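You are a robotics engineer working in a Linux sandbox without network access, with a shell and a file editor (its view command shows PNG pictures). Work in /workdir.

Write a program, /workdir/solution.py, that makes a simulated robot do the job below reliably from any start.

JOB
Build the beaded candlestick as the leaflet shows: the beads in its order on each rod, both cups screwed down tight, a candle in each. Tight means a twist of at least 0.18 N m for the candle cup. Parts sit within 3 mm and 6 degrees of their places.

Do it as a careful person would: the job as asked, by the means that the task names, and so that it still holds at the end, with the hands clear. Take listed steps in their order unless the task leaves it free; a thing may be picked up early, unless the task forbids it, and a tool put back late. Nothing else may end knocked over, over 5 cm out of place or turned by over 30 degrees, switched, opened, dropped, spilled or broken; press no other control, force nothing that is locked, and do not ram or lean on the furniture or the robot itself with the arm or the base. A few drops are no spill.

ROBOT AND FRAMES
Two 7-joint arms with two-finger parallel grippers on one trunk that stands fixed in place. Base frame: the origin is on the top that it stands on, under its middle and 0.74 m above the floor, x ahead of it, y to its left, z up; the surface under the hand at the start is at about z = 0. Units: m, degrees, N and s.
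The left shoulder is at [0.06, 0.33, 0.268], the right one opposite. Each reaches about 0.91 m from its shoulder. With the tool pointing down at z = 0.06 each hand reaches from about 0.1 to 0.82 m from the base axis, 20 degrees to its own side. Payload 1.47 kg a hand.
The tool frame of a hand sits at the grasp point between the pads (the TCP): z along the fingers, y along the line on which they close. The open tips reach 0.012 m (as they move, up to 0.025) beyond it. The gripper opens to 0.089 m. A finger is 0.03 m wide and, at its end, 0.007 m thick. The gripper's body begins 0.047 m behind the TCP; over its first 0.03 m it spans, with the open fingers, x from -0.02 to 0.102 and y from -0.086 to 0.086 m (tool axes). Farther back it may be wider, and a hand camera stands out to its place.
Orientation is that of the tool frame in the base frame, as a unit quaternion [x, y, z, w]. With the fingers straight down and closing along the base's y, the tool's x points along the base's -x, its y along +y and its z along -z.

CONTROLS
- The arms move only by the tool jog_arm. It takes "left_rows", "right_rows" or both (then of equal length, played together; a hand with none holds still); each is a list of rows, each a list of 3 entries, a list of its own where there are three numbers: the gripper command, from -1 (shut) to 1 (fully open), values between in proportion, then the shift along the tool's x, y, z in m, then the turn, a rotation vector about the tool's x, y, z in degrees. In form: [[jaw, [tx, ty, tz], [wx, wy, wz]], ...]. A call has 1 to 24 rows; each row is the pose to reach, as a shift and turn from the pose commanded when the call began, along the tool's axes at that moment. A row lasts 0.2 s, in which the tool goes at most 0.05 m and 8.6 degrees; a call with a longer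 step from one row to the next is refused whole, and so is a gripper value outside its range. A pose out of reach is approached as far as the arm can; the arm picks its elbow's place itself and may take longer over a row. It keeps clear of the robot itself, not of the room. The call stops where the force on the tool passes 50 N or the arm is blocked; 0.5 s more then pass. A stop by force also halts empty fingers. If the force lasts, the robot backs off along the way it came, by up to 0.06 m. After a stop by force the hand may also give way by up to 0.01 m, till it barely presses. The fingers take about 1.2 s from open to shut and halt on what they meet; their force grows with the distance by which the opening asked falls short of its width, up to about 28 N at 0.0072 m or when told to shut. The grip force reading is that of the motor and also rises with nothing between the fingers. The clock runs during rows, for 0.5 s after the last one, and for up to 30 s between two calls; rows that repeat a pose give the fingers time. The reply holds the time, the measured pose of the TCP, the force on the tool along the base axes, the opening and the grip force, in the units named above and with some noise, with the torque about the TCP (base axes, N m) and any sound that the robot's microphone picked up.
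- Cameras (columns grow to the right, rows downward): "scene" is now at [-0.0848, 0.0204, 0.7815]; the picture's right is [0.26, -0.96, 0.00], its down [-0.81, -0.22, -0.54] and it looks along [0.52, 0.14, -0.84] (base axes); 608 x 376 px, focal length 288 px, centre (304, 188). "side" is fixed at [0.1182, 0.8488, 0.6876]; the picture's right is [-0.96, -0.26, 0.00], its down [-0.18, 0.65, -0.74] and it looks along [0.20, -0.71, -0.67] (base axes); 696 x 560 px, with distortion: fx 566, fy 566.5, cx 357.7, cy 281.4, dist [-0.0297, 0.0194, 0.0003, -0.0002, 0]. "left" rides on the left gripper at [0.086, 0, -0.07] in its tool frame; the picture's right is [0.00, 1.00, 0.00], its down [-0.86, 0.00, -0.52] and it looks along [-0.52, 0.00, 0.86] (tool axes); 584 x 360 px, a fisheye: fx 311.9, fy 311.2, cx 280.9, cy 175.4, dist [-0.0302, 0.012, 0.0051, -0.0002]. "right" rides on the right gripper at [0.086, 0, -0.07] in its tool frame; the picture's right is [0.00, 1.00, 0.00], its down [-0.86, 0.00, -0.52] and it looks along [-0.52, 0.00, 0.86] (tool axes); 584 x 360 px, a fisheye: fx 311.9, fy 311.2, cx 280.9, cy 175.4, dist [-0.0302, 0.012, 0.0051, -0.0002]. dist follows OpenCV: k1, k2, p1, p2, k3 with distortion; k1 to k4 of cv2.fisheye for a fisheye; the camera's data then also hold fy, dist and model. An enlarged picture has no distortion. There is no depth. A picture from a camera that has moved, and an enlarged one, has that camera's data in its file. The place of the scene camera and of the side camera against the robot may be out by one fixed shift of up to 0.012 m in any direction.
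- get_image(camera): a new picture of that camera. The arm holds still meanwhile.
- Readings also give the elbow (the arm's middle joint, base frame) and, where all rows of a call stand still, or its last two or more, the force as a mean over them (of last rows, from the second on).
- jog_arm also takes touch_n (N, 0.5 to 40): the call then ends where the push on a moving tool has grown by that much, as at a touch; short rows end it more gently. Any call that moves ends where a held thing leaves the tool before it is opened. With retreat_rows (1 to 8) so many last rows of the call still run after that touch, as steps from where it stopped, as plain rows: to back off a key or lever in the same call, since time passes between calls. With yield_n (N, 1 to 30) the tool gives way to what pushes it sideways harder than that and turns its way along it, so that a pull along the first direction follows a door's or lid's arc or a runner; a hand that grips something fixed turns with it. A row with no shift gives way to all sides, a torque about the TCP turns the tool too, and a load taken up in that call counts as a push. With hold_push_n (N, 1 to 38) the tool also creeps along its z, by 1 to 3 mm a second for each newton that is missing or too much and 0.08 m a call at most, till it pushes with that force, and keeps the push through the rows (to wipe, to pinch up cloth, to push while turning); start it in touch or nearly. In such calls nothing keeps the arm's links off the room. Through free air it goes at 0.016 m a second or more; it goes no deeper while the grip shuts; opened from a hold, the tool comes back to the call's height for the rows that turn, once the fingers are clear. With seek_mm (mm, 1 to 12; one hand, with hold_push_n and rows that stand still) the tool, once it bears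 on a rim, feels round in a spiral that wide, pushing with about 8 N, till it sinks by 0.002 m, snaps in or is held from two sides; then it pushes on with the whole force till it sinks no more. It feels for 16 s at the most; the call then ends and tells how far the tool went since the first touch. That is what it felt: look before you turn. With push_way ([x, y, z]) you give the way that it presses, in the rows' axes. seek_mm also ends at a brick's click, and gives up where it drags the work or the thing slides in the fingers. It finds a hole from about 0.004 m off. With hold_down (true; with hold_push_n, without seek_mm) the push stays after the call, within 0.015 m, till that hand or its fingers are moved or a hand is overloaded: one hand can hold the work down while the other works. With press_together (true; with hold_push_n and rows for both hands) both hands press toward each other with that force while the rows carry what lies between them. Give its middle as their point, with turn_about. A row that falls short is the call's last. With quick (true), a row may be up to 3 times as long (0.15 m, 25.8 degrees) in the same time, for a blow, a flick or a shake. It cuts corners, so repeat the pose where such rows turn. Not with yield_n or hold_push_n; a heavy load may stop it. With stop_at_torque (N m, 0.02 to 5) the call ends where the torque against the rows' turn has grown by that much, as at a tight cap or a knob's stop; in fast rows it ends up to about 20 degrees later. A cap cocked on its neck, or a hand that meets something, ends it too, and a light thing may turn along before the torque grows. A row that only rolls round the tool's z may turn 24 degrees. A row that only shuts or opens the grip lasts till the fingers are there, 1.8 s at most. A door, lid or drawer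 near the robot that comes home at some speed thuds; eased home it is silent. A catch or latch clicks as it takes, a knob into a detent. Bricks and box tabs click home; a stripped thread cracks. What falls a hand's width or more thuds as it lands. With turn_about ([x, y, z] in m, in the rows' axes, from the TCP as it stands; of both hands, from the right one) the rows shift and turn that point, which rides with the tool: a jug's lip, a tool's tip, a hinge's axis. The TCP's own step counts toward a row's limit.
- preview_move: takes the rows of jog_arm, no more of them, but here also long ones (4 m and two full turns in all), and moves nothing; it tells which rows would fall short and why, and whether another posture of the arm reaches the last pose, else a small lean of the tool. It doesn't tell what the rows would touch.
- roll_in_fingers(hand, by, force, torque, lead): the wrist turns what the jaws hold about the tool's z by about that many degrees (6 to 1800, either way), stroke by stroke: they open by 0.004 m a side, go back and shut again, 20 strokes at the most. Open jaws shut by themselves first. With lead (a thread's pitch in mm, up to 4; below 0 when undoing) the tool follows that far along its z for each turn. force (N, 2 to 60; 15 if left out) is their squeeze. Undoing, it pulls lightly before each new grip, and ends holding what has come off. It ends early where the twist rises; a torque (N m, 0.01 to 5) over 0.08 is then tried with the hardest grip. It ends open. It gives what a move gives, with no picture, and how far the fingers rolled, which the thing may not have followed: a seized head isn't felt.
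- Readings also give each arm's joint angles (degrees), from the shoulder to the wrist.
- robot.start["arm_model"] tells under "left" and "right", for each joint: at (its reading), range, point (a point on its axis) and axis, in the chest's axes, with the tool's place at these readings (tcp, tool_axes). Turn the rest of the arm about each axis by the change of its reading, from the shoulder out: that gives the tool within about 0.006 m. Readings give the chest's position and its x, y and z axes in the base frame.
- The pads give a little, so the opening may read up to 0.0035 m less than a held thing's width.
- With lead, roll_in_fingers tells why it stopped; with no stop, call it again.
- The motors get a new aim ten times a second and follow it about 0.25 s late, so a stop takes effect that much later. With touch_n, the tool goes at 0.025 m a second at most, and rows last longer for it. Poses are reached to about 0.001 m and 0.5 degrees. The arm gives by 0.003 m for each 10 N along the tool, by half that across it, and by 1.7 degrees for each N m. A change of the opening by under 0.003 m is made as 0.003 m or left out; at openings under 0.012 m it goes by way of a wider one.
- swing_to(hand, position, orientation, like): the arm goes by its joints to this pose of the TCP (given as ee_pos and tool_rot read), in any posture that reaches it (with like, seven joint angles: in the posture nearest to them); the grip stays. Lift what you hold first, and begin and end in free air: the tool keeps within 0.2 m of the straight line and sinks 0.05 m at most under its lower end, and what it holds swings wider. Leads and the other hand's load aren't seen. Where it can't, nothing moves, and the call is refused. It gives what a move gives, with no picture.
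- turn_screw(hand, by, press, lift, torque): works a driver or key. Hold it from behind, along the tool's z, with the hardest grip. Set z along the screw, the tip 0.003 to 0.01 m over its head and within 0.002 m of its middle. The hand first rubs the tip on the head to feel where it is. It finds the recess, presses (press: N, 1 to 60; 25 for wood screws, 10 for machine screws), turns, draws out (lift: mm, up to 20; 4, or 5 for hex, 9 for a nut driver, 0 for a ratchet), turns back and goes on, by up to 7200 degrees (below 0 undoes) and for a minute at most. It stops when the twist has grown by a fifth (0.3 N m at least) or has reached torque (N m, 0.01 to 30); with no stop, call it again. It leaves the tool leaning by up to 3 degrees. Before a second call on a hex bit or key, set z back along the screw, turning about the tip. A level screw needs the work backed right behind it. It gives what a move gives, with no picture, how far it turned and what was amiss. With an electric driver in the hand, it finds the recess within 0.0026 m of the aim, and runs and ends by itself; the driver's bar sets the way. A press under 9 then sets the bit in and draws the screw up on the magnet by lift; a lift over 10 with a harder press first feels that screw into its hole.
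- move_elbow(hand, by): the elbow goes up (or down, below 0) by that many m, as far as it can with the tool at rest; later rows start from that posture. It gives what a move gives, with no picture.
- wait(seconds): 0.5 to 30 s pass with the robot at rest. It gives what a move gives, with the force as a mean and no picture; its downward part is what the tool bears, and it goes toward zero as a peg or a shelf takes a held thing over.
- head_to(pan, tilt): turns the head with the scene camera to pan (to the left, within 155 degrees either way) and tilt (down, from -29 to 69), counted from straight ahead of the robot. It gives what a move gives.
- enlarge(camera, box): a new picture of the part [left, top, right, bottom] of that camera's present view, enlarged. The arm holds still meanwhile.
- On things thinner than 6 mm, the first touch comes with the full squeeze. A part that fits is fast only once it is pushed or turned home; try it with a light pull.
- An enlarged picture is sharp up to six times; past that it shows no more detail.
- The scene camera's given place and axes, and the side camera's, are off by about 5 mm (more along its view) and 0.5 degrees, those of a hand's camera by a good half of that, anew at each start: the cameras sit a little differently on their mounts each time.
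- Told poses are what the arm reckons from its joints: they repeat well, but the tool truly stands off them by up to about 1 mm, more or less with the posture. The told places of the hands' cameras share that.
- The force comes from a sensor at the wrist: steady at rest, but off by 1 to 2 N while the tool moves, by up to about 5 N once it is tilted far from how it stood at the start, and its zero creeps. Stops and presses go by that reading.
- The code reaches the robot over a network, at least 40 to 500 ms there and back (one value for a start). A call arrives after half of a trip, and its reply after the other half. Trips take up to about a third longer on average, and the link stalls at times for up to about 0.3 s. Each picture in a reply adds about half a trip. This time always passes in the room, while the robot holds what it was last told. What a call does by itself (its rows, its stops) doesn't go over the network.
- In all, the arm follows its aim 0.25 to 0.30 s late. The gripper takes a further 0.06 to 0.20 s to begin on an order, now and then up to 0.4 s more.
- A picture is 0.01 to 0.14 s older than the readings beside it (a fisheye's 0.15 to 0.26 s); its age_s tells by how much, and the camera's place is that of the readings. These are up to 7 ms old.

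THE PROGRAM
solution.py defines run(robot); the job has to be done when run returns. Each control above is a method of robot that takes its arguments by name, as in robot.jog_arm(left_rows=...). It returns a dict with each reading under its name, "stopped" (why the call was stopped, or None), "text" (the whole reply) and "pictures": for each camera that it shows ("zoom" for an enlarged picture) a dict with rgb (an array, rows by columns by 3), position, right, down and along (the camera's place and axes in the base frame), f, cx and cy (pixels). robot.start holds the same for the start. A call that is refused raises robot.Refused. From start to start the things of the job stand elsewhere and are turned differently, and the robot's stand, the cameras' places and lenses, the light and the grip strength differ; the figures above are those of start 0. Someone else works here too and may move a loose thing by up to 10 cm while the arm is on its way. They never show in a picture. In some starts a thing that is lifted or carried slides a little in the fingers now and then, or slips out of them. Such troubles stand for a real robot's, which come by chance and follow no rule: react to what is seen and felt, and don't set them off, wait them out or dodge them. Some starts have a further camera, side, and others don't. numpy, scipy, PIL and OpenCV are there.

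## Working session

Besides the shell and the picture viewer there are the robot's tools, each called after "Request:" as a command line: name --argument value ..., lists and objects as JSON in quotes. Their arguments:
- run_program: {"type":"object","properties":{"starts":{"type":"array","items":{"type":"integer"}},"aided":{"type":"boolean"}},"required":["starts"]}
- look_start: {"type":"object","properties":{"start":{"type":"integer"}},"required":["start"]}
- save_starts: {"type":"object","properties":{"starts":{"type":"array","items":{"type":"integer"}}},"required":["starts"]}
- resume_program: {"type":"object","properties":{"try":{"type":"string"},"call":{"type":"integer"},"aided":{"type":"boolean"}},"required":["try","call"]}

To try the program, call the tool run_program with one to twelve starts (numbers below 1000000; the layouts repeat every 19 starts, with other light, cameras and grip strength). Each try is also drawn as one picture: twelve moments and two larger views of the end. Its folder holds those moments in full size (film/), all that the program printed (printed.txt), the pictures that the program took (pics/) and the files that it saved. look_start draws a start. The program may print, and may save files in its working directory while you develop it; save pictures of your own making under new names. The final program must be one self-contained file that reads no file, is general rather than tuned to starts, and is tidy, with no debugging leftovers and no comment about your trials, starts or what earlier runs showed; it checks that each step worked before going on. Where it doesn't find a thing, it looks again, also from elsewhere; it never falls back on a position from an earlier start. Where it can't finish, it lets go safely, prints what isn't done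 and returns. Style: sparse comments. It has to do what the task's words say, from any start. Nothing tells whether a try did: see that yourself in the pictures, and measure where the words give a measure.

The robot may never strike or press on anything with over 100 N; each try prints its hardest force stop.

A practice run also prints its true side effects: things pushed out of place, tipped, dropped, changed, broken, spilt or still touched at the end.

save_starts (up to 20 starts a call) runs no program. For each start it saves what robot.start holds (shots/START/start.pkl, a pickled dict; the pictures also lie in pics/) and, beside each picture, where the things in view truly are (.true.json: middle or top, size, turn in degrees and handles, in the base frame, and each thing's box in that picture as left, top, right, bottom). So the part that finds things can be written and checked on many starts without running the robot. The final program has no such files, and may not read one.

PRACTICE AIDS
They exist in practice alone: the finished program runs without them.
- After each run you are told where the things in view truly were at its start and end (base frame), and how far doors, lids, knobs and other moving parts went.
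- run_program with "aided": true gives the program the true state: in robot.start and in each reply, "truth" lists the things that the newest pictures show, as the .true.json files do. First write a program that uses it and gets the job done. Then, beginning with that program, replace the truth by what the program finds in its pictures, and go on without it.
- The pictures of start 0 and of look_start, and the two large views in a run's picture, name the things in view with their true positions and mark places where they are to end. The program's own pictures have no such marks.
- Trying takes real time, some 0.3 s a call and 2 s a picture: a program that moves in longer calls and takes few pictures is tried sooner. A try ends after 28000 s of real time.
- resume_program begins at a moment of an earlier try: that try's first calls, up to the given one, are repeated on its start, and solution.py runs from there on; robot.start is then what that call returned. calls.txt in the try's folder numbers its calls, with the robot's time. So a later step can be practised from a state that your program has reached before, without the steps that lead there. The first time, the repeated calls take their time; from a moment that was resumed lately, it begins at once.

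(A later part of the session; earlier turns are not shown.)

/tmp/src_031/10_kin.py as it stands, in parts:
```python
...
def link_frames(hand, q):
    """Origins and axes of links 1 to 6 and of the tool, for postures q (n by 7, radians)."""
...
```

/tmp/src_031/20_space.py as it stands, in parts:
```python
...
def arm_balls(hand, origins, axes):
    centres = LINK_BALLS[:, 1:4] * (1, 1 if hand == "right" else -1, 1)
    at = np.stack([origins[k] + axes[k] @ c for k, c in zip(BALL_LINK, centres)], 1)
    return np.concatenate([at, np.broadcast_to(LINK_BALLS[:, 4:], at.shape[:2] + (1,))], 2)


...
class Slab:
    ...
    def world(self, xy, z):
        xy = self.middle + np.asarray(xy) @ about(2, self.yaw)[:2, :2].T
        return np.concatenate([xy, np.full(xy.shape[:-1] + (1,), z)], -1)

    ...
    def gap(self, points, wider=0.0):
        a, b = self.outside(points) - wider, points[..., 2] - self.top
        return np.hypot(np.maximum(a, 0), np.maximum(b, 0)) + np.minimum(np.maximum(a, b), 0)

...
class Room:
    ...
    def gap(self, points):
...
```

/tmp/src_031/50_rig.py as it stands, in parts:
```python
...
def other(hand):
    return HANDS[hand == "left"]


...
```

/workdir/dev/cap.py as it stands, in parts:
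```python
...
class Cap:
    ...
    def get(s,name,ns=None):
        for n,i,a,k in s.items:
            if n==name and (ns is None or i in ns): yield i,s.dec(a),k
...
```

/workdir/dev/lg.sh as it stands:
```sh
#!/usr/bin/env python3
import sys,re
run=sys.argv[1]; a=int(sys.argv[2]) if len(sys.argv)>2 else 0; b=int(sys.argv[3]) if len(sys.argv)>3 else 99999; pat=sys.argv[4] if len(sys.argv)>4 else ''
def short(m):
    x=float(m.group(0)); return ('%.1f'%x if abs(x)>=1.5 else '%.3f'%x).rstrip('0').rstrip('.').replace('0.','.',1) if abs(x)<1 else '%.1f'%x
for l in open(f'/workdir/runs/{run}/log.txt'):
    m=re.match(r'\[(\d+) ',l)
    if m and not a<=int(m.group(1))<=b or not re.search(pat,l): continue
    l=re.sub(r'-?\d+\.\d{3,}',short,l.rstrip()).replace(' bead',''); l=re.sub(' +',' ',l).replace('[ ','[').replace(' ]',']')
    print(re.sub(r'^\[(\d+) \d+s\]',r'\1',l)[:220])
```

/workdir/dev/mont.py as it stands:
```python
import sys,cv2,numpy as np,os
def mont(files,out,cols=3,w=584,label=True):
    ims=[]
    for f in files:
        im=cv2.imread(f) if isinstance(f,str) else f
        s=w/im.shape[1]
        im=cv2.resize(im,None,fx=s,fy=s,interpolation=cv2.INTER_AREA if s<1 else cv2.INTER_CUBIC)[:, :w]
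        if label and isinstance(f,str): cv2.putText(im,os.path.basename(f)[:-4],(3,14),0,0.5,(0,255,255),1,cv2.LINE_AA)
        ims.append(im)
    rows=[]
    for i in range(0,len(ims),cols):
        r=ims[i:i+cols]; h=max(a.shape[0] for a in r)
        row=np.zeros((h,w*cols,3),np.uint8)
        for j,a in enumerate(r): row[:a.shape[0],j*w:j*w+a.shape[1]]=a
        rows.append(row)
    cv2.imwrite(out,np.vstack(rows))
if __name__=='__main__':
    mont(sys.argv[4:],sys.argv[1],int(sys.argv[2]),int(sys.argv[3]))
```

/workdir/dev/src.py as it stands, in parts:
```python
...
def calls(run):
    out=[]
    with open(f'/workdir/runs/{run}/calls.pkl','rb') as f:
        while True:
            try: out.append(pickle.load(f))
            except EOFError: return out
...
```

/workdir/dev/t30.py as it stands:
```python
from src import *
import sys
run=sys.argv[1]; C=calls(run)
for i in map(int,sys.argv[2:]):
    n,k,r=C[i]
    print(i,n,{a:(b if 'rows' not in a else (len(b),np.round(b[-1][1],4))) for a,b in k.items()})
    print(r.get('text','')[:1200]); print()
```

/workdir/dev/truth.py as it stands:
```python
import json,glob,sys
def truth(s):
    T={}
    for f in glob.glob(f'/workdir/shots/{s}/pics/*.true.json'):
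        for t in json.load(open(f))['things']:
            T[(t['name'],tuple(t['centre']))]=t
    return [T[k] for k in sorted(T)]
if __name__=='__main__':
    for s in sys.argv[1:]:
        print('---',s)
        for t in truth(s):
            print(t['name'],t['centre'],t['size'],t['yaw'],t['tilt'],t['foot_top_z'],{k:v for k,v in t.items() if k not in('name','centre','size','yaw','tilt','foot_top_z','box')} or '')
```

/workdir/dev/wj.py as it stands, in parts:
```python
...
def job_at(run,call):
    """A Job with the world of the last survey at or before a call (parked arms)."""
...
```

```bash
cd /workdir; dev/lg.sh 031_start43 620 760 | cut -c1-200; echo; dev/lg.sh 031_start43 1040 1100 | cut -c1-200; echo ==36; dev/lg.sh 031_start36 560 660 | cut -c1-200
```

```text
621 cup [-.264 .526 -.541] 0.61
631 pressing [0 0 .001] [-2.1 -3.7 13.7]
632 cup again [-.07 -.161 -.166] 0.68
634 rolled 1080.0 1080.0 None [0.2 .101 .173] [-2. -0.2 16.5]
635 rolled 940.0 2020.0 None [.2 .101 .172] [-0.6 2.6 15.5]
636 stopped roll_in_fingers it turns too hard, or the strokes slip, at about 0.28 N m
636 rolled 140.0 2160.0 it turns too hard, or the strokes slip, at about 0.28 N m [.201 .101 .171] [-0.4 2.3 15.4]
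654 twist [0. 0.18 0.19 0.16 0.17 0.15 0.14 0.12 0.12 0.13 0.12 0.15 0.15 0.14 0.14 0.12 0.15 0.12]
656 rolled 866.0 3026.0 None [.201 .102 .172] [-0.6 1.1 15.7]
657 rolled 760.0 3786.0 None [.202 .102 .171] [0.3 2.2 15.3]
658 rolled 478.0 4264.0 None [.203 .102 .171] [0.3 2.4 14.9]
662 TROUBLE the cup didn't get tight
662 screw left [81.4 -44.1 -18.0 149.7 -13.0 73.4 -48.] press [.236 .048 .034] [-.529 .612 -.588] [49.0 6.8 -28.9 135.4 54.6 75.7 -54.]
674 cup [3.7 4.5 -2.0] 0.62
682 pressing [0. 0 .001] [-3.2 -3.7 16.2]
683 cup again [-.151 .205 .147] 0.62
685 rolled 880.0 5144.0 None [.204 .103 .169] [-0.5 0.7 16.1]
689 TROUBLE the cup didn't get tight
690 screw left [82.0 -44.9 -19.4 149.9 -14.1 73.9 72.] press [.247 .047 .034] [-.493 .641 -.588] [59.7 6.4 -41.2 136.8 56.5 75.4 -54.]
699 cup [1.4 2.5 -2.3] 0.61
707 pressing [0 0. .001] [-2.5 -3.5 16.3]
708 cup again [.196 .041 -.051] 0.62
710 stopped roll_in_fingers it turns too hard, or the strokes slip, at about 0.25 N m
710 rolled 384.0 5528.0 it turns too hard, or the strokes slip, at about 0.25 N m [.205 .107 .168] [-1. -0.2 14.1]
728 twist [0. 0.18 0.17 0.18 0.18 0.19 0.15 0.16 0.14 0.16 0.11 0.13 0.13 0.09 0.12 0.1 0.12 0.09]
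733 TROUBLE the cup didn't get tight

1041 cup [-1.5 2.4 -2.0] 0.66
1047 pressing [0 0 0] [-1.8 -3.6 15.6]
1048 cup again [.082 .033 -.237] 0.67
1050 rolled 850.0 11569.0 None [.216 .124 .169] [0.8 0.1 14.2]
1054 TROUBLE the cup didn't get tight
1055 screw left [74.1 -46.4 -16.3 151.1 -12.1 74.4 -114.] press [.258 .057 .037] [-.033 .668 -.743] [16.3 -36.2 23.6 165.7 74.7 48.4 -18.]
1064 cup [2.8 3.2 -1.4] 0.62
1072 pressing [0 .001 -.001] [-1.7 -3. 14.8]
1073 cup again [-.136 .428 -.179] 0.62
1075 rolled 586.0 12155.0 None [.218 .126 .167] [-0.2 0.5 14.9]
1079 TROUBLE the cup didn't get tight
1080 screw right [36.9 2.1 34.5 112.8 -1.3 65.5 12.] press [.166 .124 .034] [.809 .006 -.588] [107.8 -15.3 28.4 156.3 -29.5 80.2 -120.]
1089 cup [1.7 1.1 -1.6] 0.64
1091 TROUBLE no clear way for the arm
==36
563 pressing [0 .001 .001] [-2.6 -0.1 15.8]
564 cup again [-.099 .412 .354] 0.71
566 rolled 1060.0 1060.0 None [.326 .198 .173] [-0.9 -0.4 14.8]
567 rolled 900.0 1960.0 None [.326 .199 .171] [-0.2 -0.3 14.7]
568 stopped roll_in_fingers the twist at the wrist rose to the torque asked for
568 rolled 232.0 2192.0 the twist at the wrist rose to the torque asked for [.325 .198 .17] [-0.2 -0.2 14.4]
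586 twist [0. 0.12 0.09 0.12 0.15 0.14 0.13 0.1 0.09 0.11 0.05 0.07 0.1 0.07 0.09 0.08 0.05 0.08]
588 rolled 851.0 3043.0 None [.313 .2 .177] [-0.2 1.8 14.5]
589 rolled 890.0 3933.0 None [.297 .215 .181] [0.5 1.9 14.2]
590 rolled 906.0 4839.0 None [.29 .224 .181] [0.3 0.2 14.4]
594 TROUBLE the cup didn't get tight
594 screw right [55.3 23.4 10.3 84.4 -4.2 72.6 66.] press [.317 .247 .034] [.11 -.801 -.588] [-30.5 -10.3 -16.9 152.9 37.2 79.2 -60.]
603 cup [-.793 4.5 -.061] 0.08
603 TROUBLE the cup isn't where it was
644 survey tips [array([.253, .131, .172]), array([.293, .223, .136])] 4 weak []
644 screw left [33.4 -45.4 -7.0 151.7 -5.2 73.5 -0.] press [.303 .142 .034] [-.481 .65 -.588] [8.9 18.8 20.9 120.7 53.9 64.4 -42.]
650 cup [-3.0 .172 -1.6] 0.71
659 pressing [.001 0. -.001] [0.3 -4.7 13.6]
660 cup again [.132 -.09 .02] 0.66
```

View /workdir/runs/031_start43/film.png

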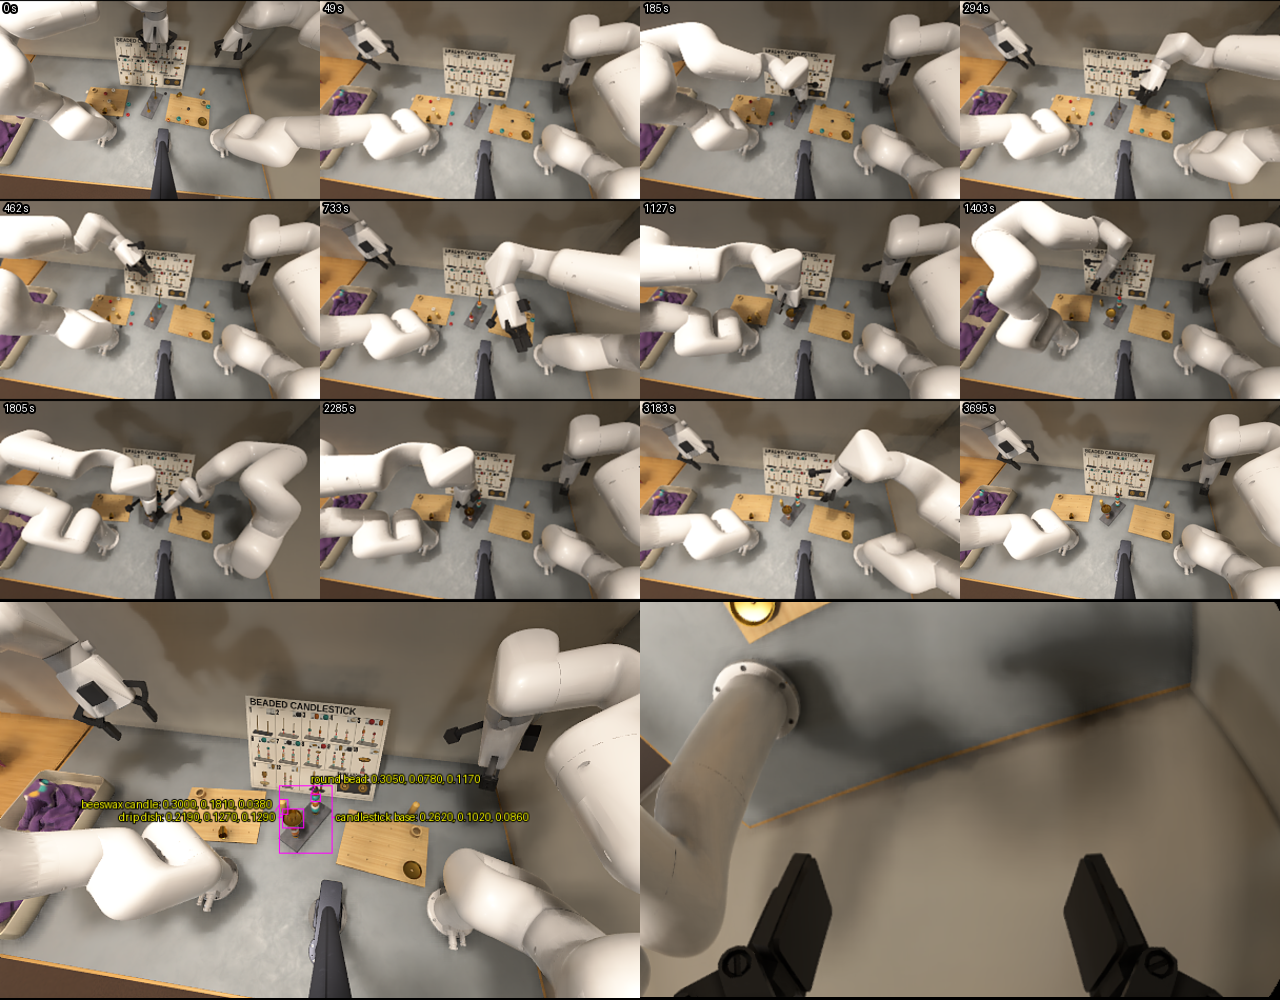

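```bash
cd /workdir/dev; export OMP_NUM_THREADS=1 OPENBLAS_NUM_THREADS=1; cat > t66.py <<'EOF'
from src import *
run=sys.argv[1]; C=calls(run); h=sys.argv[4]
for i in range(int(sys.argv[2]),int(sys.argv[3])):
    n,k,r=C[i]
    if 'left_ee_pos' not in r: print(i,n); continue
    R=Rotation.from_quat(r[h+'_tool_rot']).as_matrix(); o=other(h)
    print(i,n[:4],np.round(r[h+'_ee_pos'],4),'yaw %.1f'%np.degrees(math.atan2(R[1,0],R[0,0])),'F',r[h+'_contact_force'],'T',r[h+'_wrist_torque'],'w %.4f g %.0f'%(r[h+'_gripper_width'],r[h+'_finger_force']),'| oth',np.round(r[o+'_ee_pos'],4),r[o+'_contact_force'])
EOF
python3 t66.py 031_start43 632 657 left; python3 t66.py 031_start36 564 590 right; cd ..; for r in runs/03[01]_start*; do [ -d $r ] && dev/lg.sh $(basename $r) 0 9999 "twist \[" | sed "s/^/$(basename $r) /" | head -3; done
```

```text
632 enlarge
633 jog_ [0.199  0.0989 0.1747] yaw -60.1 F [0.2, 0.8, -1.1] T [-0.12, 0.01, 0.01] w 0.0383 g 0 | oth [0.2364 0.0481 0.0352] [-2.5, -4.8, 15.1]
634 roll [0.2    0.1006 0.1734] yaw 118.9 F [0.6, 0.5, -1.0] T [-0.08, 0.07, 0.01] w 0.0409 g 0 | oth [0.2374 0.0499 0.035 ] [-2.0, -0.2, 16.5]
635 roll [0.2003 0.1009 0.1717] yaw 78.6 F [0.4, 0.6, -1.0] T [-0.1, 0.05, 0.01] w 0.0409 g 0 | oth [0.2376 0.0509 0.0352] [-0.6, 2.6, 15.5]
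636 roll [0.2007 0.1012 0.1713] yaw 100.1 F [0.3, 0.6, -1.2] T [-0.09, 0.03, 0.01] w 0.0400 g 0 | oth [0.2377 0.0507 0.0352] [-0.4, 2.3, 15.4]
637 jog_ [0.2007 0.1012 0.1714] yaw 100.1 F [0.5, 0.5, -1.1] T [-0.1, 0.07, 0.04] w 0.0265 g 20 | oth [0.2377 0.0507 0.0352] [-0.5, 2.3, 15.6]
638 jog_ [0.2007 0.1012 0.1714] yaw 99.5 F [0.2, 0.6, -1.0] T [-0.12, 0.05, 0.22] w 0.0265 g 20 | oth [0.2377 0.0507 0.0352] [-0.4, 2.3, 15.5]
639 jog_ [0.2007 0.1012 0.1714] yaw 99.2 F [0.0, 0.6, -1.1] T [-0.11, 0.03, 0.23] w 0.0265 g 20 | oth [0.2377 0.0507 0.0352] [-0.4, 2.3, 15.3]
640 jog_ [0.2007 0.1012 0.1714] yaw 98.4 F [0.2, 0.6, -1.2] T [-0.12, 0.05, 0.2] w 0.0268 g 20 | oth [0.2377 0.0507 0.0352] [-0.4, 2.3, 15.5]
641 jog_ [0.2007 0.1012 0.1714] yaw 97.5 F [0.4, 0.7, -1.2] T [-0.12, 0.08, 0.21] w 0.0268 g 20 | oth [0.2377 0.0507 0.0352] [-0.4, 2.3, 15.4]
642 jog_ [0.2007 0.1012 0.1714] yaw 96.8 F [0.3, 0.7, -1.2] T [-0.12, 0.05, 0.19] w 0.0268 g 20 | oth [0.2377 0.0507 0.0352] [-0.3, 2.3, 15.4]
643 jog_ [0.2007 0.1012 0.1714] yaw 96.2 F [0.3, 0.9, -1.2] T [-0.1, 0.06, 0.18] w 0.0268 g 20 | oth [0.2377 0.0507 0.0352] [-0.4, 2.2, 15.4]
644 jog_ [0.2008 0.1011 0.1714] yaw 95.2 F [0.5, 0.6, -1.2] T [-0.12, 0.07, 0.16] w 0.0268 g 20 | oth [0.2377 0.0507 0.0352] [-0.2, 2.2, 15.3]
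645 jog_ [0.2008 0.1011 0.1714] yaw 94.9 F [0.5, 0.6, -1.2] T [-0.1, 0.06, 0.16] w 0.0268 g 20 | oth [0.2377 0.0507 0.0352] [-0.4, 2.2, 15.4]
646 jog_ [0.2008 0.1012 0.1714] yaw 94.1 F [0.4, 0.9, -1.0] T [-0.07, 0.05, 0.17] w 0.0268 g 20 | oth [0.2377 0.0507 0.0352] [-0.4, 2.0, 15.6]
647 jog_ [0.2008 0.1013 0.1714] yaw 93.3 F [0.4, 0.9, -1.0] T [-0.06, 0.04, 0.16] w 0.0268 g 20 | oth [0.2377 0.0507 0.0352] [-0.3, 2.1, 15.5]
648 jog_ [0.2008 0.1013 0.1714] yaw 92.5 F [0.3, 0.8, -1.3] T [-0.07, 0.05, 0.19] w 0.0268 g 20 | oth [0.2377 0.0507 0.0352] [-0.3, 2.1, 15.5]
649 jog_ [0.2008 0.1014 0.1714] yaw 92.3 F [0.6, 0.5, -1.2] T [-0.09, 0.09, 0.19] w 0.0268 g 20 | oth [0.2377 0.0506 0.0352] [-0.3, 2.1, 15.4]
650 jog_ [0.2008 0.1014 0.1714] yaw 91.3 F [0.5, 0.8, -1.2] T [-0.07, 0.08, 0.18] w 0.0268 g 20 | oth [0.2377 0.0506 0.0352] [-0.5, 2.3, 15.3]
651 jog_ [0.2009 0.1014 0.1713] yaw 90.5 F [0.6, 0.8, -1.3] T [-0.09, 0.07, 0.18] w 0.0268 g 20 | oth [0.2377 0.0506 0.0352] [-0.3, 2.2, 15.4]
652 jog_ [0.2009 0.1014 0.1713] yaw 89.7 F [0.6, 1.0, -1.3] T [-0.09, 0.06, 0.16] w 0.0272 g 20 | oth [0.2377 0.0506 0.0352] [-0.4, 2.2, 15.4]
653 jog_ [0.2009 0.1015 0.1713] yaw 89.2 F [0.5, 0.9, -1.2] T [-0.11, 0.06, 0.19] w 0.0272 g 20 | oth [0.2377 0.0506 0.0352] [-0.2, 2.1, 15.6]
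654 jog_ [0.201  0.1015 0.1713] yaw 88.4 F [0.6, 0.9, -1.2] T [-0.11, 0.1, 0.16] w 0.0272 g 20 | oth [0.2377 0.0506 0.0352] [-0.3, 2.1, 15.5]
655 jog_ [0.2009 0.1015 0.1713] yaw 87.9 F [0.5, 0.7, -1.3] T [-0.11, 0.06, 0.02] w 0.0392 g 0 | oth [0.2377 0.0506 0.0352] [-0.3, 2.0, 15.4]
656 roll [0.2007 0.1019 0.172 ] yaw 121.4 F [0.3, 0.5, -1.7] T [-0.08, 0.03, 0.02] w 0.0409 g 0 | oth [0.238  0.0508 0.0352] [-0.6, 1.1, 15.7]
564 enlarge
565 jog_ [0.3235 0.197  0.1753] yaw 60.0 F [0.4, -0.2, 0.3] T [0.02, 0.1, 0.02] w 0.0378 g 0 | oth [0.3283 0.2481 0.0352] [-2.1, 0.1, 15.6]
566 roll [0.3258 0.1981 0.1728] yaw -100.0 F [1.1, 0.1, 0.2] T [-0.03, 0.21, 0.03] w 0.0417 g 0 | oth [0.3294 0.2481 0.0353] [-0.9, -0.4, 14.8]
567 roll [0.3256 0.1988 0.1708] yaw -100.1 F [1.0, -0.1, -0.2] T [0.0, 0.18, 0.03] w 0.0413 g 0 | oth [0.3296 0.2483 0.0353] [-0.2, -0.3, 14.7]
568 roll [0.3253 0.198  0.1702] yaw 46.2 F [1.2, 0.0, -0.2] T [-0.03, 0.19, 0.03] w 0.0417 g 0 | oth [0.3297 0.2483 0.0353] [-0.2, -0.2, 14.4]
569 jog_ [0.3253 0.198  0.1702] yaw 46.3 F [0.9, 0.3, -0.3] T [-0.08, 0.16, 0.03] w 0.0273 g 21 | oth [0.3297 0.2483 0.0353] [-0.3, -0.4, 14.5]
570 jog_ [0.3253 0.198  0.1702] yaw 45.9 F [1.5, 0.1, -0.4] T [-0.01, 0.23, 0.15] w 0.0273 g 20 | oth [0.3297 0.2483 0.0353] [-0.1, -0.3, 14.4]
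571 jog_ [0.3253 0.198  0.1702] yaw 45.0 F [1.2, 0.2, -0.3] T [-0.01, 0.22, 0.12] w 0.0273 g 20 | oth [0.3297 0.2483 0.0353] [-0.2, -0.2, 14.4]
572 jog_ [0.3253 0.198  0.1702] yaw 44.2 F [1.1, 0.0, -0.4] T [-0.05, 0.16, 0.15] w 0.0273 g 21 | oth [0.3297 0.2483 0.0353] [-0.2, -0.3, 14.6]
573 jog_ [0.3253 0.198  0.1702] yaw 43.7 F [1.3, 0.0, -0.4] T [0.01, 0.21, 0.18] w 0.0273 g 21 | oth [0.3297 0.2483 0.0353] [0.1, -0.1, 14.4]
574 jog_ [0.3253 0.198  0.1702] yaw 42.9 F [1.3, 0.1, -0.4] T [-0.02, 0.19, 0.17] w 0.0273 g 20 | oth [0.3297 0.2483 0.0353] [-0.1, -0.2, 14.5]
575 jog_ [0.3253 0.198  0.1702] yaw 42.5 F [1.2, 0.0, -0.3] T [0.02, 0.2, 0.16] w 0.0273 g 21 | oth [0.3297 0.2483 0.0353] [-0.2, -0.3, 14.5]
576 jog_ [0.3252 0.198  0.1702] yaw 41.4 F [1.3, 0.1, -0.3] T [-0.02, 0.23, 0.13] w 0.0273 g 21 | oth [0.3297 0.2483 0.0353] [0.2, -0.4, 14.6]
577 jog_ [0.3253 0.1981 0.1702] yaw 40.7 F [1.4, 0.2, -0.2] T [-0.04, 0.14, 0.12] w 0.0273 g 21 | oth [0.3297 0.2483 0.0353] [-0.3, -0.2, 14.5]
578 jog_ [0.3253 0.198  0.1702] yaw 40.2 F [1.5, 0.1, -0.3] T [-0.03, 0.25, 0.14] w 0.0273 g 21 | oth [0.3297 0.2483 0.0353] [0.1, -0.1, 14.5]
579 jog_ [0.3252 0.198  0.1702] yaw 39.3 F [1.4, -0.3, -0.4] T [0.01, 0.24, 0.08] w 0.0273 g 21 | oth [0.3297 0.2483 0.0353] [-0.1, -0.2, 14.2]
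580 jog_ [0.3251 0.198  0.1702] yaw 38.9 F [1.3, -0.3, -0.2] T [-0.01, 0.21, 0.1] w 0.0273 g 21 | oth [0.3297 0.2484 0.0353] [-0.2, -0.4, 14.5]
581 jog_ [0.3251 0.198  0.1702] yaw 38.1 F [1.0, 0.0, -0.1] T [-0.03, 0.16, 0.13] w 0.0269 g 20 | oth [0.3297 0.2484 0.0353] [-0.1, -0.5, 14.5]
582 jog_ [0.325  0.1979 0.1702] yaw 37.0 F [1.2, -0.1, -0.4] T [0.01, 0.19, 0.1] w 0.0269 g 21 | oth [0.3298 0.2484 0.0353] [0.1, -0.1, 14.5]
583 jog_ [0.325  0.1979 0.1702] yaw 36.6 F [1.1, 0.0, -0.3] T [-0.02, 0.17, 0.12] w 0.0269 g 21 | oth [0.3298 0.2484 0.0353] [-0.1, -0.3, 14.6]
584 jog_ [0.325  0.1979 0.1702] yaw 35.6 F [1.2, 0.1, -0.3] T [-0.03, 0.18, 0.11] w 0.0269 g 21 | oth [0.3298 0.2484 0.0353] [-0.2, -0.1, 14.3]
585 jog_ [0.3249 0.1978 0.1702] yaw 35.2 F [1.3, -0.4, -0.2] T [0.0, 0.19, 0.08] w 0.0269 g 21 | oth [0.3298 0.2484 0.0353] [0.2, -0.5, 14.5]
586 jog_ [0.3249 0.1978 0.1702] yaw 34.5 F [1.2, -0.4, -0.5] T [0.01, 0.22, 0.11] w 0.0269 g 21 | oth [0.3298 0.2484 0.0353] [0.1, -0.2, 14.4]
587 jog_ [0.3258 0.1979 0.1702] yaw 34.0 F [1.3, 0.0, -0.3] T [-0.02, 0.23, 0.02] w 0.0421 g 0 | oth [0.3298 0.2484 0.0353] [0.0, 0.2, 14.5]
588 roll [0.3134 0.1996 0.1771] yaw -99.7 F [1.6, 0.0, -0.1] T [-0.02, 0.28, 0.01] w 0.0608 g 0 | oth [0.3299 0.2493 0.0352] [-0.2, 1.8, 14.5]
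589 roll [0.2973 0.2152 0.1811] yaw -88.3 F [1.8, 0.0, -0.1] T [-0.02, 0.3, 0.02] w 0.0406 g 0 | oth [0.3305 0.2495 0.0355] [0.5, 1.9, 14.2]
030_start19 505 twist [0. 0.21 0.27 0.33]
030_start19 649 twist [0. 0.26 0.25 0.26 0.27 0.28 0.26 0.3]
030_start20 584 twist [0. 0.17 0.1 0.14 0.13 0.15 0.11 0.14 0.1 0.14 0.06 0.11 0.09 0.13 0.09 0.1 0.1 0.09]
030_start20 592 twist [0. 0.24 0.23 0.15 0.25 0.31]
030_start20 737 twist [0. 0.19 0.17 0.23 0.31]
030_start22 528 twist [0. 0.16 0.18 0.17 0.18 0.17 0.19 0.16 0.16 0.18 0.15 0.17 0.15 0.13 0.15 0.16 0.15 0.13]
030_start22 537 twist [0. 0.24 0.23 0.25 0.26 0.29 0.31]
030_start22 620 twist [0. 0.19 0.25 0.29 0.27 0.33]
030_start23 615 twist [0. 0.14 0.21 0.3]
030_start23 707 twist [0. 0.28 0.24 0.25 0.28 0.28 0.24 0.33]
030_start24 692 twist [0. 0.21 0.31]
030_start24 844 twist [0. 0.36]
030_start32 723 twist [0. 0.21 0.32]
030_start33 569 twist [0. 0.22 0.31]
030_start33 652 twist [0. 0.14 0.12 0.16 0.3]
030_start35 578 twist [0. 0.2 0.33]
030_start35 676 twist [0. 0.34]
031_start28 614 twist [0. 0.17 0.25 0.21 0.3]
031_start34 571 twist [0. 0.2 0.26 0.26 0.3]
031_start34 654 twist [0. 0.17 0.11 0.17 0.24 0.1 0.22 0.36]
031_start36 586 twist [0. 0.12 0.09 0.12 0.15 0.14 0.13 0.1 0.09 0.11 0.05 0.07 0.1 0.07 0.09 0.08 0.05 0.08]
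031_start36 664 twist [0. 0.33]
031_start36 829 twist [0. 0.12 0.13 0.11 0.14 0.13 -0.02 0.1 0.07 0.08 0.07 0.07 0.07 0.04 0.06 0.06 0.01 0.03]
031_start37 690 twist [0. 0.22 0.21 0.19 0.25 0.2 0.2 0.21 0.2 0.2 0.18 0.2 0.19 0.2 0.2 0.22 0.22 0.2]
031_start37 836 twist [0. 0.19 0.3]
031_start40 514 twist [0. 0.13 0.23 0.28 0.36]
031_start40 599 twist [0. 0.2 0.15 0.22 0.17 0.21 0.32]
031_start43 654 twist [0. 0.18 0.19 0.16 0.17 0.15 0.14 0.12 0.12 0.13 0.12 0.15 0.15 0.14 0.14 0.12 0.15 0.12]
031_start43 728 twist [0. 0.18 0.17 0.18 0.18 0.19 0.15 0.16 0.14 0.16 0.11 0.13 0.13 0.09 0.12 0.1 0.12 0.09]
031_start43 814 twist [0. 0.12 0.12 0.09 0.1 0.09 0.09 0.09 0.08 0.06 0.06 0.05 0.03 0.03 0.03 0.02 0.02 0.01]
031_start48 530 twist [0. 0.25 0.32]
031_start48 634 twist [0. 0.12 0.15 0.16 0.15 0.16 0.12 0.12 0.12 0.11 0.1 0.09 0.1 0.1 0.07 0.05 0.04 0.03]
031_start48 644 twist [0. 0.25 0.22 0.2 0.22 0.25 0.26 0.34]
031_start51 581 twist [0. 0.17 0.28 0.27 0.31]
031_start51 766 twist [0. 0.33]
031_start54 519 twist [0. 0.15 0.23 0.26 0.31]
031_start54 609 twist [0. 0.18 0.22 0.31]
```

```bash
cd /workdir/dev; export OMP_NUM_THREADS=1 OPENBLAS_NUM_THREADS=1; cat > t67.py <<'EOF'
from src import *
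import os,re
for run in sorted(os.listdir('/workdir/runs')):
    if run[:3] not in sys.argv[1:] or not os.path.exists(f'/workdir/runs/{run}/calls.pkl'): continue
    out='';tot=0;last=-99;g=0
    C=calls(run)
    for i,(n,k,r) in enumerate(C):
        if n=='roll_in_fingers' and 'left_ee_pos' in r:
            if i-last>25: out+=' ||'; tot=0
            last=i; tot+=r['fingers rolled']; s=r['stopped']
            if s:
                m=re.search(r'about ([\d.]+)',s); out+=' %d:%s'%(tot,m.group(1) if m else 'ASK' if 'asked' in s else s)
                g=C[i+1][2].get(k['hand']+'_finger_force'); 
            elif tot>2100: out+=' %d:-'%tot
    print(run,'g',g,out[:230])
EOF
python3 t67.py 026 027 028 029 030 031; python3 t30.py 031_start43 636 656 | cut -c1-900
```

```text
026_start10 g 0 
026_start14 g 0 
026_start15 g 27.6  || 2194:ASK || 2203:ASK
026_start16 g 27.6  || 2198:ASK || 2173:ASK
026_start17 g 28.2  || 2192:ASK || 2191:ASK
026_start18 g 28.0  || 2142:ASK || 2165:ASK
026_start4 g 28.2  || 2168:ASK || 2186:ASK
026_start5 g 0 
027_start0 g 0 
028_start24 g 0 
028_start25 g 27.7  || 2153:ASK || 2212:ASK
028_start26 g 28.4  || 2175:ASK || 2206:ASK
028_start27 g 27.0  || 2191:ASK || 2176:ASK
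028_start29 g 27.7  || 2181:ASK || 2192:ASK
028_start30 g 27.9  || 2183:ASK || 2153:ASK
028_start31 g 27.8  || 2192:ASK || 2181:ASK
028_start32 g 0 
028_start33 g 0 
029_start33 g 0 
030_start19 g 28.0  || 2191:ASK || 2172:ASK
030_start20 g 22.7  || 2150:0.23 2160:ASK || 2198:ASK
030_start21 g 0 
030_start22 g 28.0  || 2150:0.29 2151:ASK || 2193:ASK
030_start23 g 23.1  || 2162:ASK || 2212:ASK
030_start24 g 26.7  || 2197:ASK || 2182:ASK
030_start32 g 28.4  || 2182:ASK
030_start33 g 28.4  || 2172:ASK || 2142:ASK
030_start35 g 28.4  || 2141:ASK || 2171:ASK
031_start28 g 24.6  || 2203:ASK
031_start34 g 27.8  || 2182:ASK || 2172:ASK
031_start36 g 21.6  || 2192:ASK 3043:- 3933:- 4839:- || 21:ASK || 2240:ASK 2950:ASK
031_start37 g 27.5  || 2150:0.26 || 2212:ASK
031_start40 g 26.2  || 2183:ASK || 2163:ASK
031_start43 g 19.9  || 2160:0.28 3026:- 3786:- 4264:- || 1264:0.25 || 810:0.29 || || || ||
031_start48 g 27.0  || 2187:ASK || 2150:0.27 2151:ASK
031_start51 g 28.3  || 2183:ASK || 2224:ASK
031_start54 g 27.9  || 2197:ASK || 2204:ASK
636 roll_in_fingers {'hand': 'left', 'by': 1080, 'lead': 1, 'torque': 0.3, 'force': 15}
t: 1703.2
left_ee_pos: [0.2007, 0.1012, 0.1713]
left_tool_rot: [0.642, 0.767, 0.004, 0.0]
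left_contact_force: [0.3, 0.6, -1.2]
left_mean force: [0.29, 0.56, -1.12]
left_wrist_torque: [-0.09, 0.03, 0.01]
left_gripper_width: 0.04
left_finger_force: 0.0
left_joint angles: [119.7, -63.8, -52.5, 155.5, -46.5, 80.3, -159.6]
left_elbow: [0.22, 0.5251, 0.4261]
right_ee_pos: [0.2377, 0.0507, 0.0352]
right_tool_rot: [-0.316, 0.831, 0.429, -0.157]
right_contact_force: [-0.4, 2.3, 15.4]
right_mean force: [-0.4, 2.32, 15.48]
right_still pressing with: 15
right_wrist_torque: [-0.1, -0.02, 0.07]
right_gripper_width: 0.0
right_finger_force: 15.9
right_joint angles: [52.5, 20.9, -10.2, 137.7, 78.8, 59.9, 114.7]
right_elbow: [0.1599, -0.2139, 0.523]
chest position: [0.0002, 0.0001, 0.2681]
chest axes: [[1.0, 0.0, 0.0001], [0.0, 1.0, 0.0], [-0.0001, 0.0, 1.0]]
head pan, tilt: [8.1, 60.1]
fingers rolled: 140.0
strokes: 3
stopped: it turns too hard, or the strokes slip, at about 0.28 N m

656 roll_in_fingers {'hand': 'left', 'by': 1080, 'lead': 1, 'torque': 0.3, 'force': 15}
t: 1804.9
left_ee_pos: [0.2007, 0.1019, 0.172]
left_tool_rot: [0.489, 0.872, 0.003, 0.0]
left_contact_force: [0.3, 0.5, -1.7]
left_mean force: [-0.12, 0.43, -1.74]
left_wrist_torque: [-0.08, 0.03, 0.02]
left_gripper_width: 0.0409
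left_finger_force: 0.0
left_joint angles: [91.8, -44.3, -31.5, 158.4, -24.4, 63.8, -159.0]
left_elbow: [0.093, 0.5022, 0.509]
right_ee_pos: [0.238, 0.0508, 0.0352]
right_tool_rot: [-0.315, 0.832, 0.429, -0.157]
right_contact_force: [-0.6, 1.1, 15.7]
right_mean force: [-0.7, 1.06, 15.79]
right_still pressing with: 15
right_wrist_torque: [-0.12, 0.0, 0.06]
right_gripper_width: 0.0
right_finger_force: 16.1
right_joint angles: [52.4, 20.9, -10.1, 137.7, 78.7, 59.8, 114.9]
right_elbow: [0.161, -0.215, 0.5229]
chest position: [0.0002, 0.0001, 0.2681]
chest axes: [[1.0, 0.0, 0.0001], [0.0, 1.0, 0.0], [-0.0001, 0.0, 1.0]]
head pan, tilt: [8.1, 60.1]
fingers rolled: 866.0
strokes: 7
```

```bash
cd /workdir/dev; export OMP_NUM_THREADS=1 OPENBLAS_NUM_THREADS=1; ./lg.sh 031_start51 590 680 | cut -c1-200; cat t52.py; cat > t68.py <<'EOF'
from wj import *
run=sys.argv[1]; a,b=int(sys.argv[2]),int(sys.argv[3]); h=sys.argv[4]; C=calls(run)
j=job_at(run,b); print('wall',j.world.room.side_wall,j.world.room.back_wall,j.world.room.leaflet)
for i in range(a,b):
    n,k,r=C[i]
    if 'left_ee_pos' not in r: continue
    q=np.radians(r[h+'_joint angles']); o,ax=link_frames(h,q); B=arm_balls(h,o,ax)[0]; g=j.world.room.gap(B[:,:3])-B[:,3]
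    print(i,n[:5],np.round(r[h+'_ee_pos'],3),np.degrees(q).round(),'elb',o[2][0].round(3),'gap %.0f ball %d'%(1000*g.min(),g.argmin()),r[h+'_contact_force'],np.round(k.get('like',0)),r['stopped'] or '')
EOF
python3 t68.py 031_start51 608 622 right
```

```text
594 seen dish [.208 -.204 .014] [0. 0. 1.] d [.361 -.203 .028] edges 0.87 colour 0.55
596 down [-.418 -.385 .114] [0.2 0.1 0.4] hold [-.009 0. .019] [.174 0. -.985]
597 grip .053 [0.1 -0.1 0.8]
603 held across -0.0 along 0.3 turn 0 0.63 vs 0.63
603 aim hold [-9.3 -.045 19.4] [.177 .004 -.984] 0.63 mouth [.189 .205 .173] [-.126 1.7 .634] 0.70
605 held across -0.1 along 0.3 turn 0 0.65 vs 0.65
605 aim hold [-9.4 .002 19.4] [.181 -.002 -.984] 0.65 mouth [.189 .206 .172] [-.265 1.8 -.137] 0.70
608 enter False [-.058 -.532 8.2] [-0.3 0.2 -0.1]
609 lower False [-.158 .368 11.3] [-0.1 0.1 -0.1] fall .001
613 confirm [-.161 -.751 -.63] 0.75 1.00
613 grasp cup right at [.297 -.211 .022] [-.992 -.12 .035] cost 1.12 z [-.035 -.004 -.999] True
617 stopped jog_arm stopped in row 2 (right hand): the arm was blocked (forearm on something outside); the commande
617 TEXT the right forearm leant on something, up to 50 N
617 TROUBLE the right hand was stopped: stopped in row 2 (right hand): the arm was blocked (forearm on something outside); the commanded pose is now the measured one
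659 survey tips [array([.189, .203, .172]), array([.244, .119, .136])] 3 weak []
659 grasp cup right at [.297 -.209 .022] [-.994 -.112 .007] cost 1.54 z [-.007 -.001 -1.] False
665 seen cup [.296 -.209 .022] [-.994 -.113 .007] d [-.798 .093 -.174] edges 0.74 colour 0.94
667 down [.42 .372 .372] [0.2 0.3 0.3] hold [.015 -0. .013] [-1. 0. 0.]
668 grip .026 [0.2 0.1 0.7]
674 TROUBLE a cup was moved to get at it
from wj import *
run=sys.argv[1]; cs=calls(run)
for c in map(int,sys.argv[2:]):
    j=job_at(run,c); room=j.world.room
    print('room',room.side_wall,room.back_wall)
    prev=next(r for n,k,r in cs[c-1::-1] if 'left_ee_pos' in r)
    n,k,r=cs[c]; h=k.get('hand','right')
    print(c,n,r.get('stopped'), r['text'].split('\n')[:2])
    for name,q in(('from',prev[h+'_joint angles']),('like',k.get('like')),('got',r[h+'_joint angles'])):
        if q is None: continue
        o,a=link_frames(h,np.radians(q)); b=arm_balls(h,o,a)[0]; g=room.gap(b[:,:3])-b[:,3]; i=g.argmin()
        print(name,np.round(q),'elbow',o[2][0].round(3),'tcp',o[6][0].round(3),'gap %.3f ball %d'%(g[i],i),b[i].round(3))
    a,b=np.radians(prev[h+'_joint angles']),np.radians(k['like'])
    q=np.linspace(a,b,11); o,ax=link_frames(h,q); bl=arm_balls(h,o,ax); print('planned gaps',(room.gap(bl[...,:3])-bl[...,3]).min(1).round(3))
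    print('share',((np.radians(r[h+'_joint angles'])-a)/(b-a)).round(2))
wall -0.4750000000000001 0.6540000000000001 [0.427 0.138 0.   ]
608 jog_a [0.192 0.201 0.19 ] [ 63.  24.  19.  93. -15.  74. 145.] elb [ 0.118 -0.177  0.517] gap 93 ball 1 [0.1, 0.4, 0.1] 0 
609 jog_a [0.192 0.2   0.186] [ 63.  24.  19.  93. -15.  73. 145.] elb [ 0.118 -0.177  0.517] gap 93 ball 1 [0.3, 0.3, 0.1] 0 
610 jog_a [0.192 0.2   0.186] [ 63.  24.  19.  93. -15.  73. 145.] elb [ 0.118 -0.177  0.517] gap 93 ball 1 [0.1, 0.5, 0.5] 0 
611 jog_a [0.191 0.201 0.219] [ 64.  22.  19.  90. -14.  78. 144.] elb [ 0.115 -0.182  0.52 ] gap 93 ball 1 [0.3, 0.3, 0.6] 0 
612 jog_a [0.191 0.201 0.219] [ 64.  22.  19.  90. -14.  78. 144.] elb [ 0.115 -0.182  0.52 ] gap 93 ball 1 [0.2, 0.3, 0.6] 0 
614 jog_a [0.191 0.201 0.219] [ 64.  22.  19.  90. -14.  78. 144.] elb [ 0.115 -0.182  0.52 ] gap 93 ball 1 [0.2, 0.3, 0.6] 0 
615 swing [ 0.262 -0.123  0.176] [ -2. -45.  30. 160.  48.  68. -93.] elb [-0.113 -0.296  0.508] gap 89 ball 10 [0.0, 0.3, 0.3] [ -5. -46.  32. 160.  49.  70. -95.] 
616 swing [ 0.283 -0.213  0.234] [  13.  -45.   11.  152.    9.   75. -168.] elb [-0.109 -0.358  0.512] gap 24 ball 10 [0.2, 0.4, 0.3] [  14.  -45.   11.  152.    8.   75. -168.] 
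617 jog_a [ 0.284 -0.215  0.205] [  16.  -44.    9.  156.    7.   69. -166.] elb [-0.1   -0.367  0.516] gap 16 ball 10 [0.1, 0.4, 0.2] 0 stopped in row 2 (right hand): the arm was blocked (forearm on something outside); the commanded pose is now the measured one
618 jog_a [ 0.283 -0.215  0.217] [  18.  -44.    8.  154.    6.   71. -165.] elb [-0.1   -0.374  0.515] gap 9 ball 10 [0.0, 0.4, 0.4] 0 
619 swing [ 0.322 -0.328  0.298] [-18. -39.  24. 137.  -3.  87. -65.] elb [-0.075 -0.264  0.525] gap 57 ball 20 [0.2, 0.3, 0.6] [-20. -40.  26. 137.  -2.  87. -66.] 
620 swing [ 0.322 -0.328  0.297] [-18. -39.  24. 137.  -3.  87. -65.] elb [-0.075 -0.264  0.525] gap 58 ball 20 [0.1, 0.3, 0.6] [-45. -37. -18. 146. -18.  86.  66.] 
621 swing [ 0.322 -0.328  0.297] [-18. -39.  24. 137.  -3.  87. -65.] elb [-0.075 -0.264  0.525] gap 58 ball 20 [0.1, 0.3, 0.7] [-38. -43.  -4. 146. -16.  66.  54.] 
```

```bash
cd /workdir/dev; export OMP_NUM_THREADS=1 OPENBLAS_NUM_THREADS=1; python3 t30.py 031_start51 617 618 | cut -c1-700 | grep -v "^left"; ls ../runs/031_start51 ../runs/031_start51/film; python3 t68.py 030_start35 0 0 right; cd ..; grep -h "leant" runs/030_start*/log.txt runs/02*_start*/log.txt | cut -c1-150; grep -l "leant" runs/*/log.txt
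```

```text
617 jog_arm {'right_rows': (6, array([-0.005 , -0.    ,  0.1419])), 'touch_n': 6}
t: 1662.9
right_ee_pos: [0.2835, -0.2147, 0.2052]
right_tool_rot: [-0.057, 0.998, -0.002, -0.017]
right_contact_force: [0.1, 0.4, 0.2]
right_wrist_torque: [-0.04, 0.02, 0.04]
right_gripper_width: 0.0352
right_finger_force: 0.1
right_joint angles: [16.1, -43.6, 9.3, 156.1, 7.3, 69.2, -166.5]
right_elbow: [-0.1003, -0.3679, 0.5159]
right joints allow a turn about the tool's z of: [290.0, -90.0]
the right forearm leant on something, up to 50 N
chest position: [-0.0, 0.0, 0.2679]
chest axes: [[1.0, 0.0, 0.0], [0.0, 1.0, 0.0], [0.0, 0.0, 1.0]]
head pan, tilt: [8.1, 59.9]
hardest press of base, trunk or arm so far: 50 N
stops so far: 1
stopped in row 2 (right hand): the arm was blocked (forearm on something outside); the commanded pose is now the measured one

618 jog_arm {'right_rows': (2, array([ 0.0004, -0.    , -0.0118])), 'touch_n': 12}
t: 1664.4
right_ee_pos: [0.2832, -0.2147, 0.2172]
right_tool_rot: [-0.057, 0.998, -0.002, -0.017]
right_contact_force: [0.0, 0.4, 0.4]
right_wrist_torque: [-0.05, 0.0, 0.05]
right_gripper_width: 0.0352
right_finger_force: 0.0
right_joint angles: [17.8, -44.0, 7.6, 154.5, 6.1, 71.3, -165.3]
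right_elbow: [-0.1, -0.3741, 0.5149]
right joints allow a turn about the tool's z of: [290.0, -90.0]
chest position: [-0.0, 0.0, 0.2679]
chest axes: [[1.0, 0.0, 0.0], [0.0, 1.0, 0.0], [0.0, 0.0, 1.0]]
head pan, tilt: [8.1, 59.9]
hardest press of base, trunk or arm so far: 50 N
stops so far: 1

../runs/031_start51:
calls.pkl
calls.txt
cap.pkl
film
film.png
log.txt
pics
printed.txt
solution.py

../runs/031_start51/film:
00_0s.png
01_55s.png
02_142s.png
03_206s.png
04_330s.png
05_517s.png
06_795s.png
07_1037s.png
08_1277s.png
09_1560s.png
10_1929s.png
11_2333s.png
[146 320s] TEXT the right forearm leant on something, up to 54 N
[147 323s] TEXT the right forearm leant on something, up to 8 N
[427 758s] TEXT the right forearm leant on something, up to 29 N
[428 763s] TEXT the right forearm leant on something, up to 13 N
[429 764s] TEXT the right forearm leant on something, up to 9 N
[554 966s] TEXT the right forearm leant on something, up to 47 N
[962 2178s] TEXT the left upper arm leant on something, up to 6 N
runs/015_start1/log.txt
runs/026_start15/log.txt
runs/030_start24/log.txt
runs/030_start35/log.txt
runs/031_start51/log.txtTraceback (most recent call last):
  File "/workdir/dev/t68.py", line 3, in <module>
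    j=job_at(run,b); print('wall',j.world.room.side_wall,j.world.room.back_wall,j.world.room.leaflet)
  File "/workdir/dev/wj.py", line 6, in job_at
    n,i,a,k=[it for it in c.items if it[0]=='world' and it[1]<=call][-1]; room,boards,tips,parts=c.dec(a)
            ~~~~~~~~~~~~~~~~~~~~~~~~~~~~~~~~~~~~~~~~~~~~~~~~~~~~~~~~^^^^
IndexError: list index out of range
```

```bash
cd /workdir/dev; export OMP_NUM_THREADS=1 OPENBLAS_NUM_THREADS=1; cat > t69.py <<'EOF'
from wj import *
for run,cs,h in(('030_start24',(145,146,147,148),'right'),('030_start35',(426,427,428,429,430,553,554,555),'right'),('031_start51',(616,617,618),'right'),('026_start15',(961,962,963),'left')):
    C=calls(run); j=job_at(run,cs[0]); print(run,'wall',j.world.room.side_wall)
    for i in cs:
        n,k,r=C[i]
        if 'left_ee_pos' not in r: continue
        q=np.radians(r[h+'_joint angles']); o,ax=link_frames(h,q); B=arm_balls(h,o,ax)[0]; g=j.world.room.gap(B[:,:3])-B[:,3]
        print(i,n[:5],np.degrees(q).round(),'b10',B[10,:3].round(3),'b12',B[12,:3].round(3),'gap %.0f ball %d'%(1000*g.min(),g.argmin()),[l[:60] for l in r['text'].split('\n') if 'leant' in l or 'stopped' in l])
EOF
python3 t69.py; ls ../runs/031_start51/pics | head; ls ../start0/pics ../shots | head -30
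```

```text
030_start24 wall -0.5250000000000001
145 swing [ 42.  -6. -13. 116.  26.  95. -88.] b10 [ 0.106 -0.37   0.564] b12 [ 0.166 -0.327  0.619] gap 37 ball 15 []
146 swing [ 56. -34. -17. 147.  17.  51. -51.] b10 [ 0.036 -0.478  0.53 ] b12 [ 0.093 -0.425  0.581] gap 1 ball 10 ['the right forearm leant on something, up to 54 N', 'stopped (right hand): the arm was blocked (forearm on someth']
147 swing [ 50.  -7.  -8. 116.  -3.  75.   6.] b10 [ 0.108 -0.36   0.564] b12 [ 0.157 -0.305  0.621] gap 46 ball 15 ['the right forearm leant on something, up to 8 N']
148 swing [ 82.  42.  -8.  70. -28. 120. 144.] b10 [ 0.15  -0.112  0.456] b12 [ 0.154 -0.036  0.509] gap 122 ball 11 []
030_start35 wall -0.4810000000000001
426 jog_a [   3.  -48.    3.  123.    2.  105. -115.] b10 [-0.12  -0.386  0.504] b12 [-0.094 -0.371  0.591] gap 25 ball 20 []
427 swing [ 23. -44.  14. 128. -23. 135. -90.] b10 [-0.074 -0.426  0.521] b12 [-0.051 -0.383  0.6  ] gap 9 ball 10 ['the right forearm leant on something, up to 29 N', 'stopped (right hand): the arm was blocked; the commanded pos']
428 jog_a [ 23. -44.  14. 128. -23. 135. -90.] b10 [-0.074 -0.426  0.521] b12 [-0.051 -0.383  0.6  ] gap 9 ball 10 ['the right forearm leant on something, up to 13 N']
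429 swing [ 24. -40.  29. 132.  -2. 114. -39.] b10 [-0.055 -0.401  0.538] b12 [-0.04  -0.337  0.603] gap 34 ball 10 ['the right forearm leant on something, up to 9 N']
430 swing [ 60.  25.  14.  86.   2.  63. 132.] b10 [ 0.181 -0.19   0.507] b12 [ 0.198 -0.118  0.563] gap 83 ball 11 []
553 jog_a [   3.  -48.    2.  123.    2.  105. -115.] b10 [-0.121 -0.386  0.503] b12 [-0.094 -0.371  0.591] gap 25 ball 20 []
554 swing [ 19. -40.  10. 116.  37. 100. -73.] b10 [-0.062 -0.415  0.531] b12 [-0.044 -0.384  0.616] gap 20 ball 11 ['the right forearm leant on something, up to 47 N', 'stopped (right hand): the arm was blocked; the commanded pos']
555 swing [ 12. -49.  11. 122.  49. 106. -88.] b10 [-0.11  -0.407  0.506] b12 [-0.093 -0.376  0.591] gap 28 ball 11 []
031_start51 wall -0.4750000000000001
616 swing [  13.  -45.   11.  152.    9.   75. -168.] b10 [-0.091 -0.405  0.519] b12 [-0.031 -0.362  0.575] gap 24 ball 10 []
617 jog_a [  16.  -44.    9.  156.    7.   69. -166.] b10 [-0.081 -0.413  0.521] b12 [-0.017 -0.369  0.572] gap 16 ball 10 ['the right forearm leant on something, up to 50 N', 'stopped in row 2 (right hand): the arm was blocked (forearm ']
618 jog_a [  18.  -44.    8.  154.    6.   71. -165.] b10 [-0.081 -0.42   0.52 ] b12 [-0.018 -0.377  0.573] gap 9 ball 10 []
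026_start15 wall -0.4790000000000001
961 jog_a [  69.  -54.  -63.  135.  -12.  132. -139.] b10 [0.035 0.588 0.423] b12 [0.111 0.603 0.475] gap 121 ball 15 []
962 swing [  86.  -48.  -63.  115.    6.  147. -118.] b10 [0.115 0.564 0.451] b12 [0.179 0.574 0.517] gap 53 ball 19 ['the left upper arm leant on something, up to 6 N']
963 swing [ 124.  -44.  -74.  131.   11.   94. -114.] b10 [0.242 0.483 0.454] b12 [0.306 0.431 0.496] gap 95 ball 13 []
000_left.json
000_left.png
000_right.json
000_right.png
000_scene.json
000_scene.png
000_side.json
000_side.png
002_zoom.json
002_zoom.png
../shots:
0
1
10
11
12
13
14
15
16
17
18
2
3
4
5
6
7
8
9

../start0/pics:
000_left.json
000_left.png
000_right.json
000_right.png
000_scene.json
000_scene.png
000_side.json
000_side.png
```

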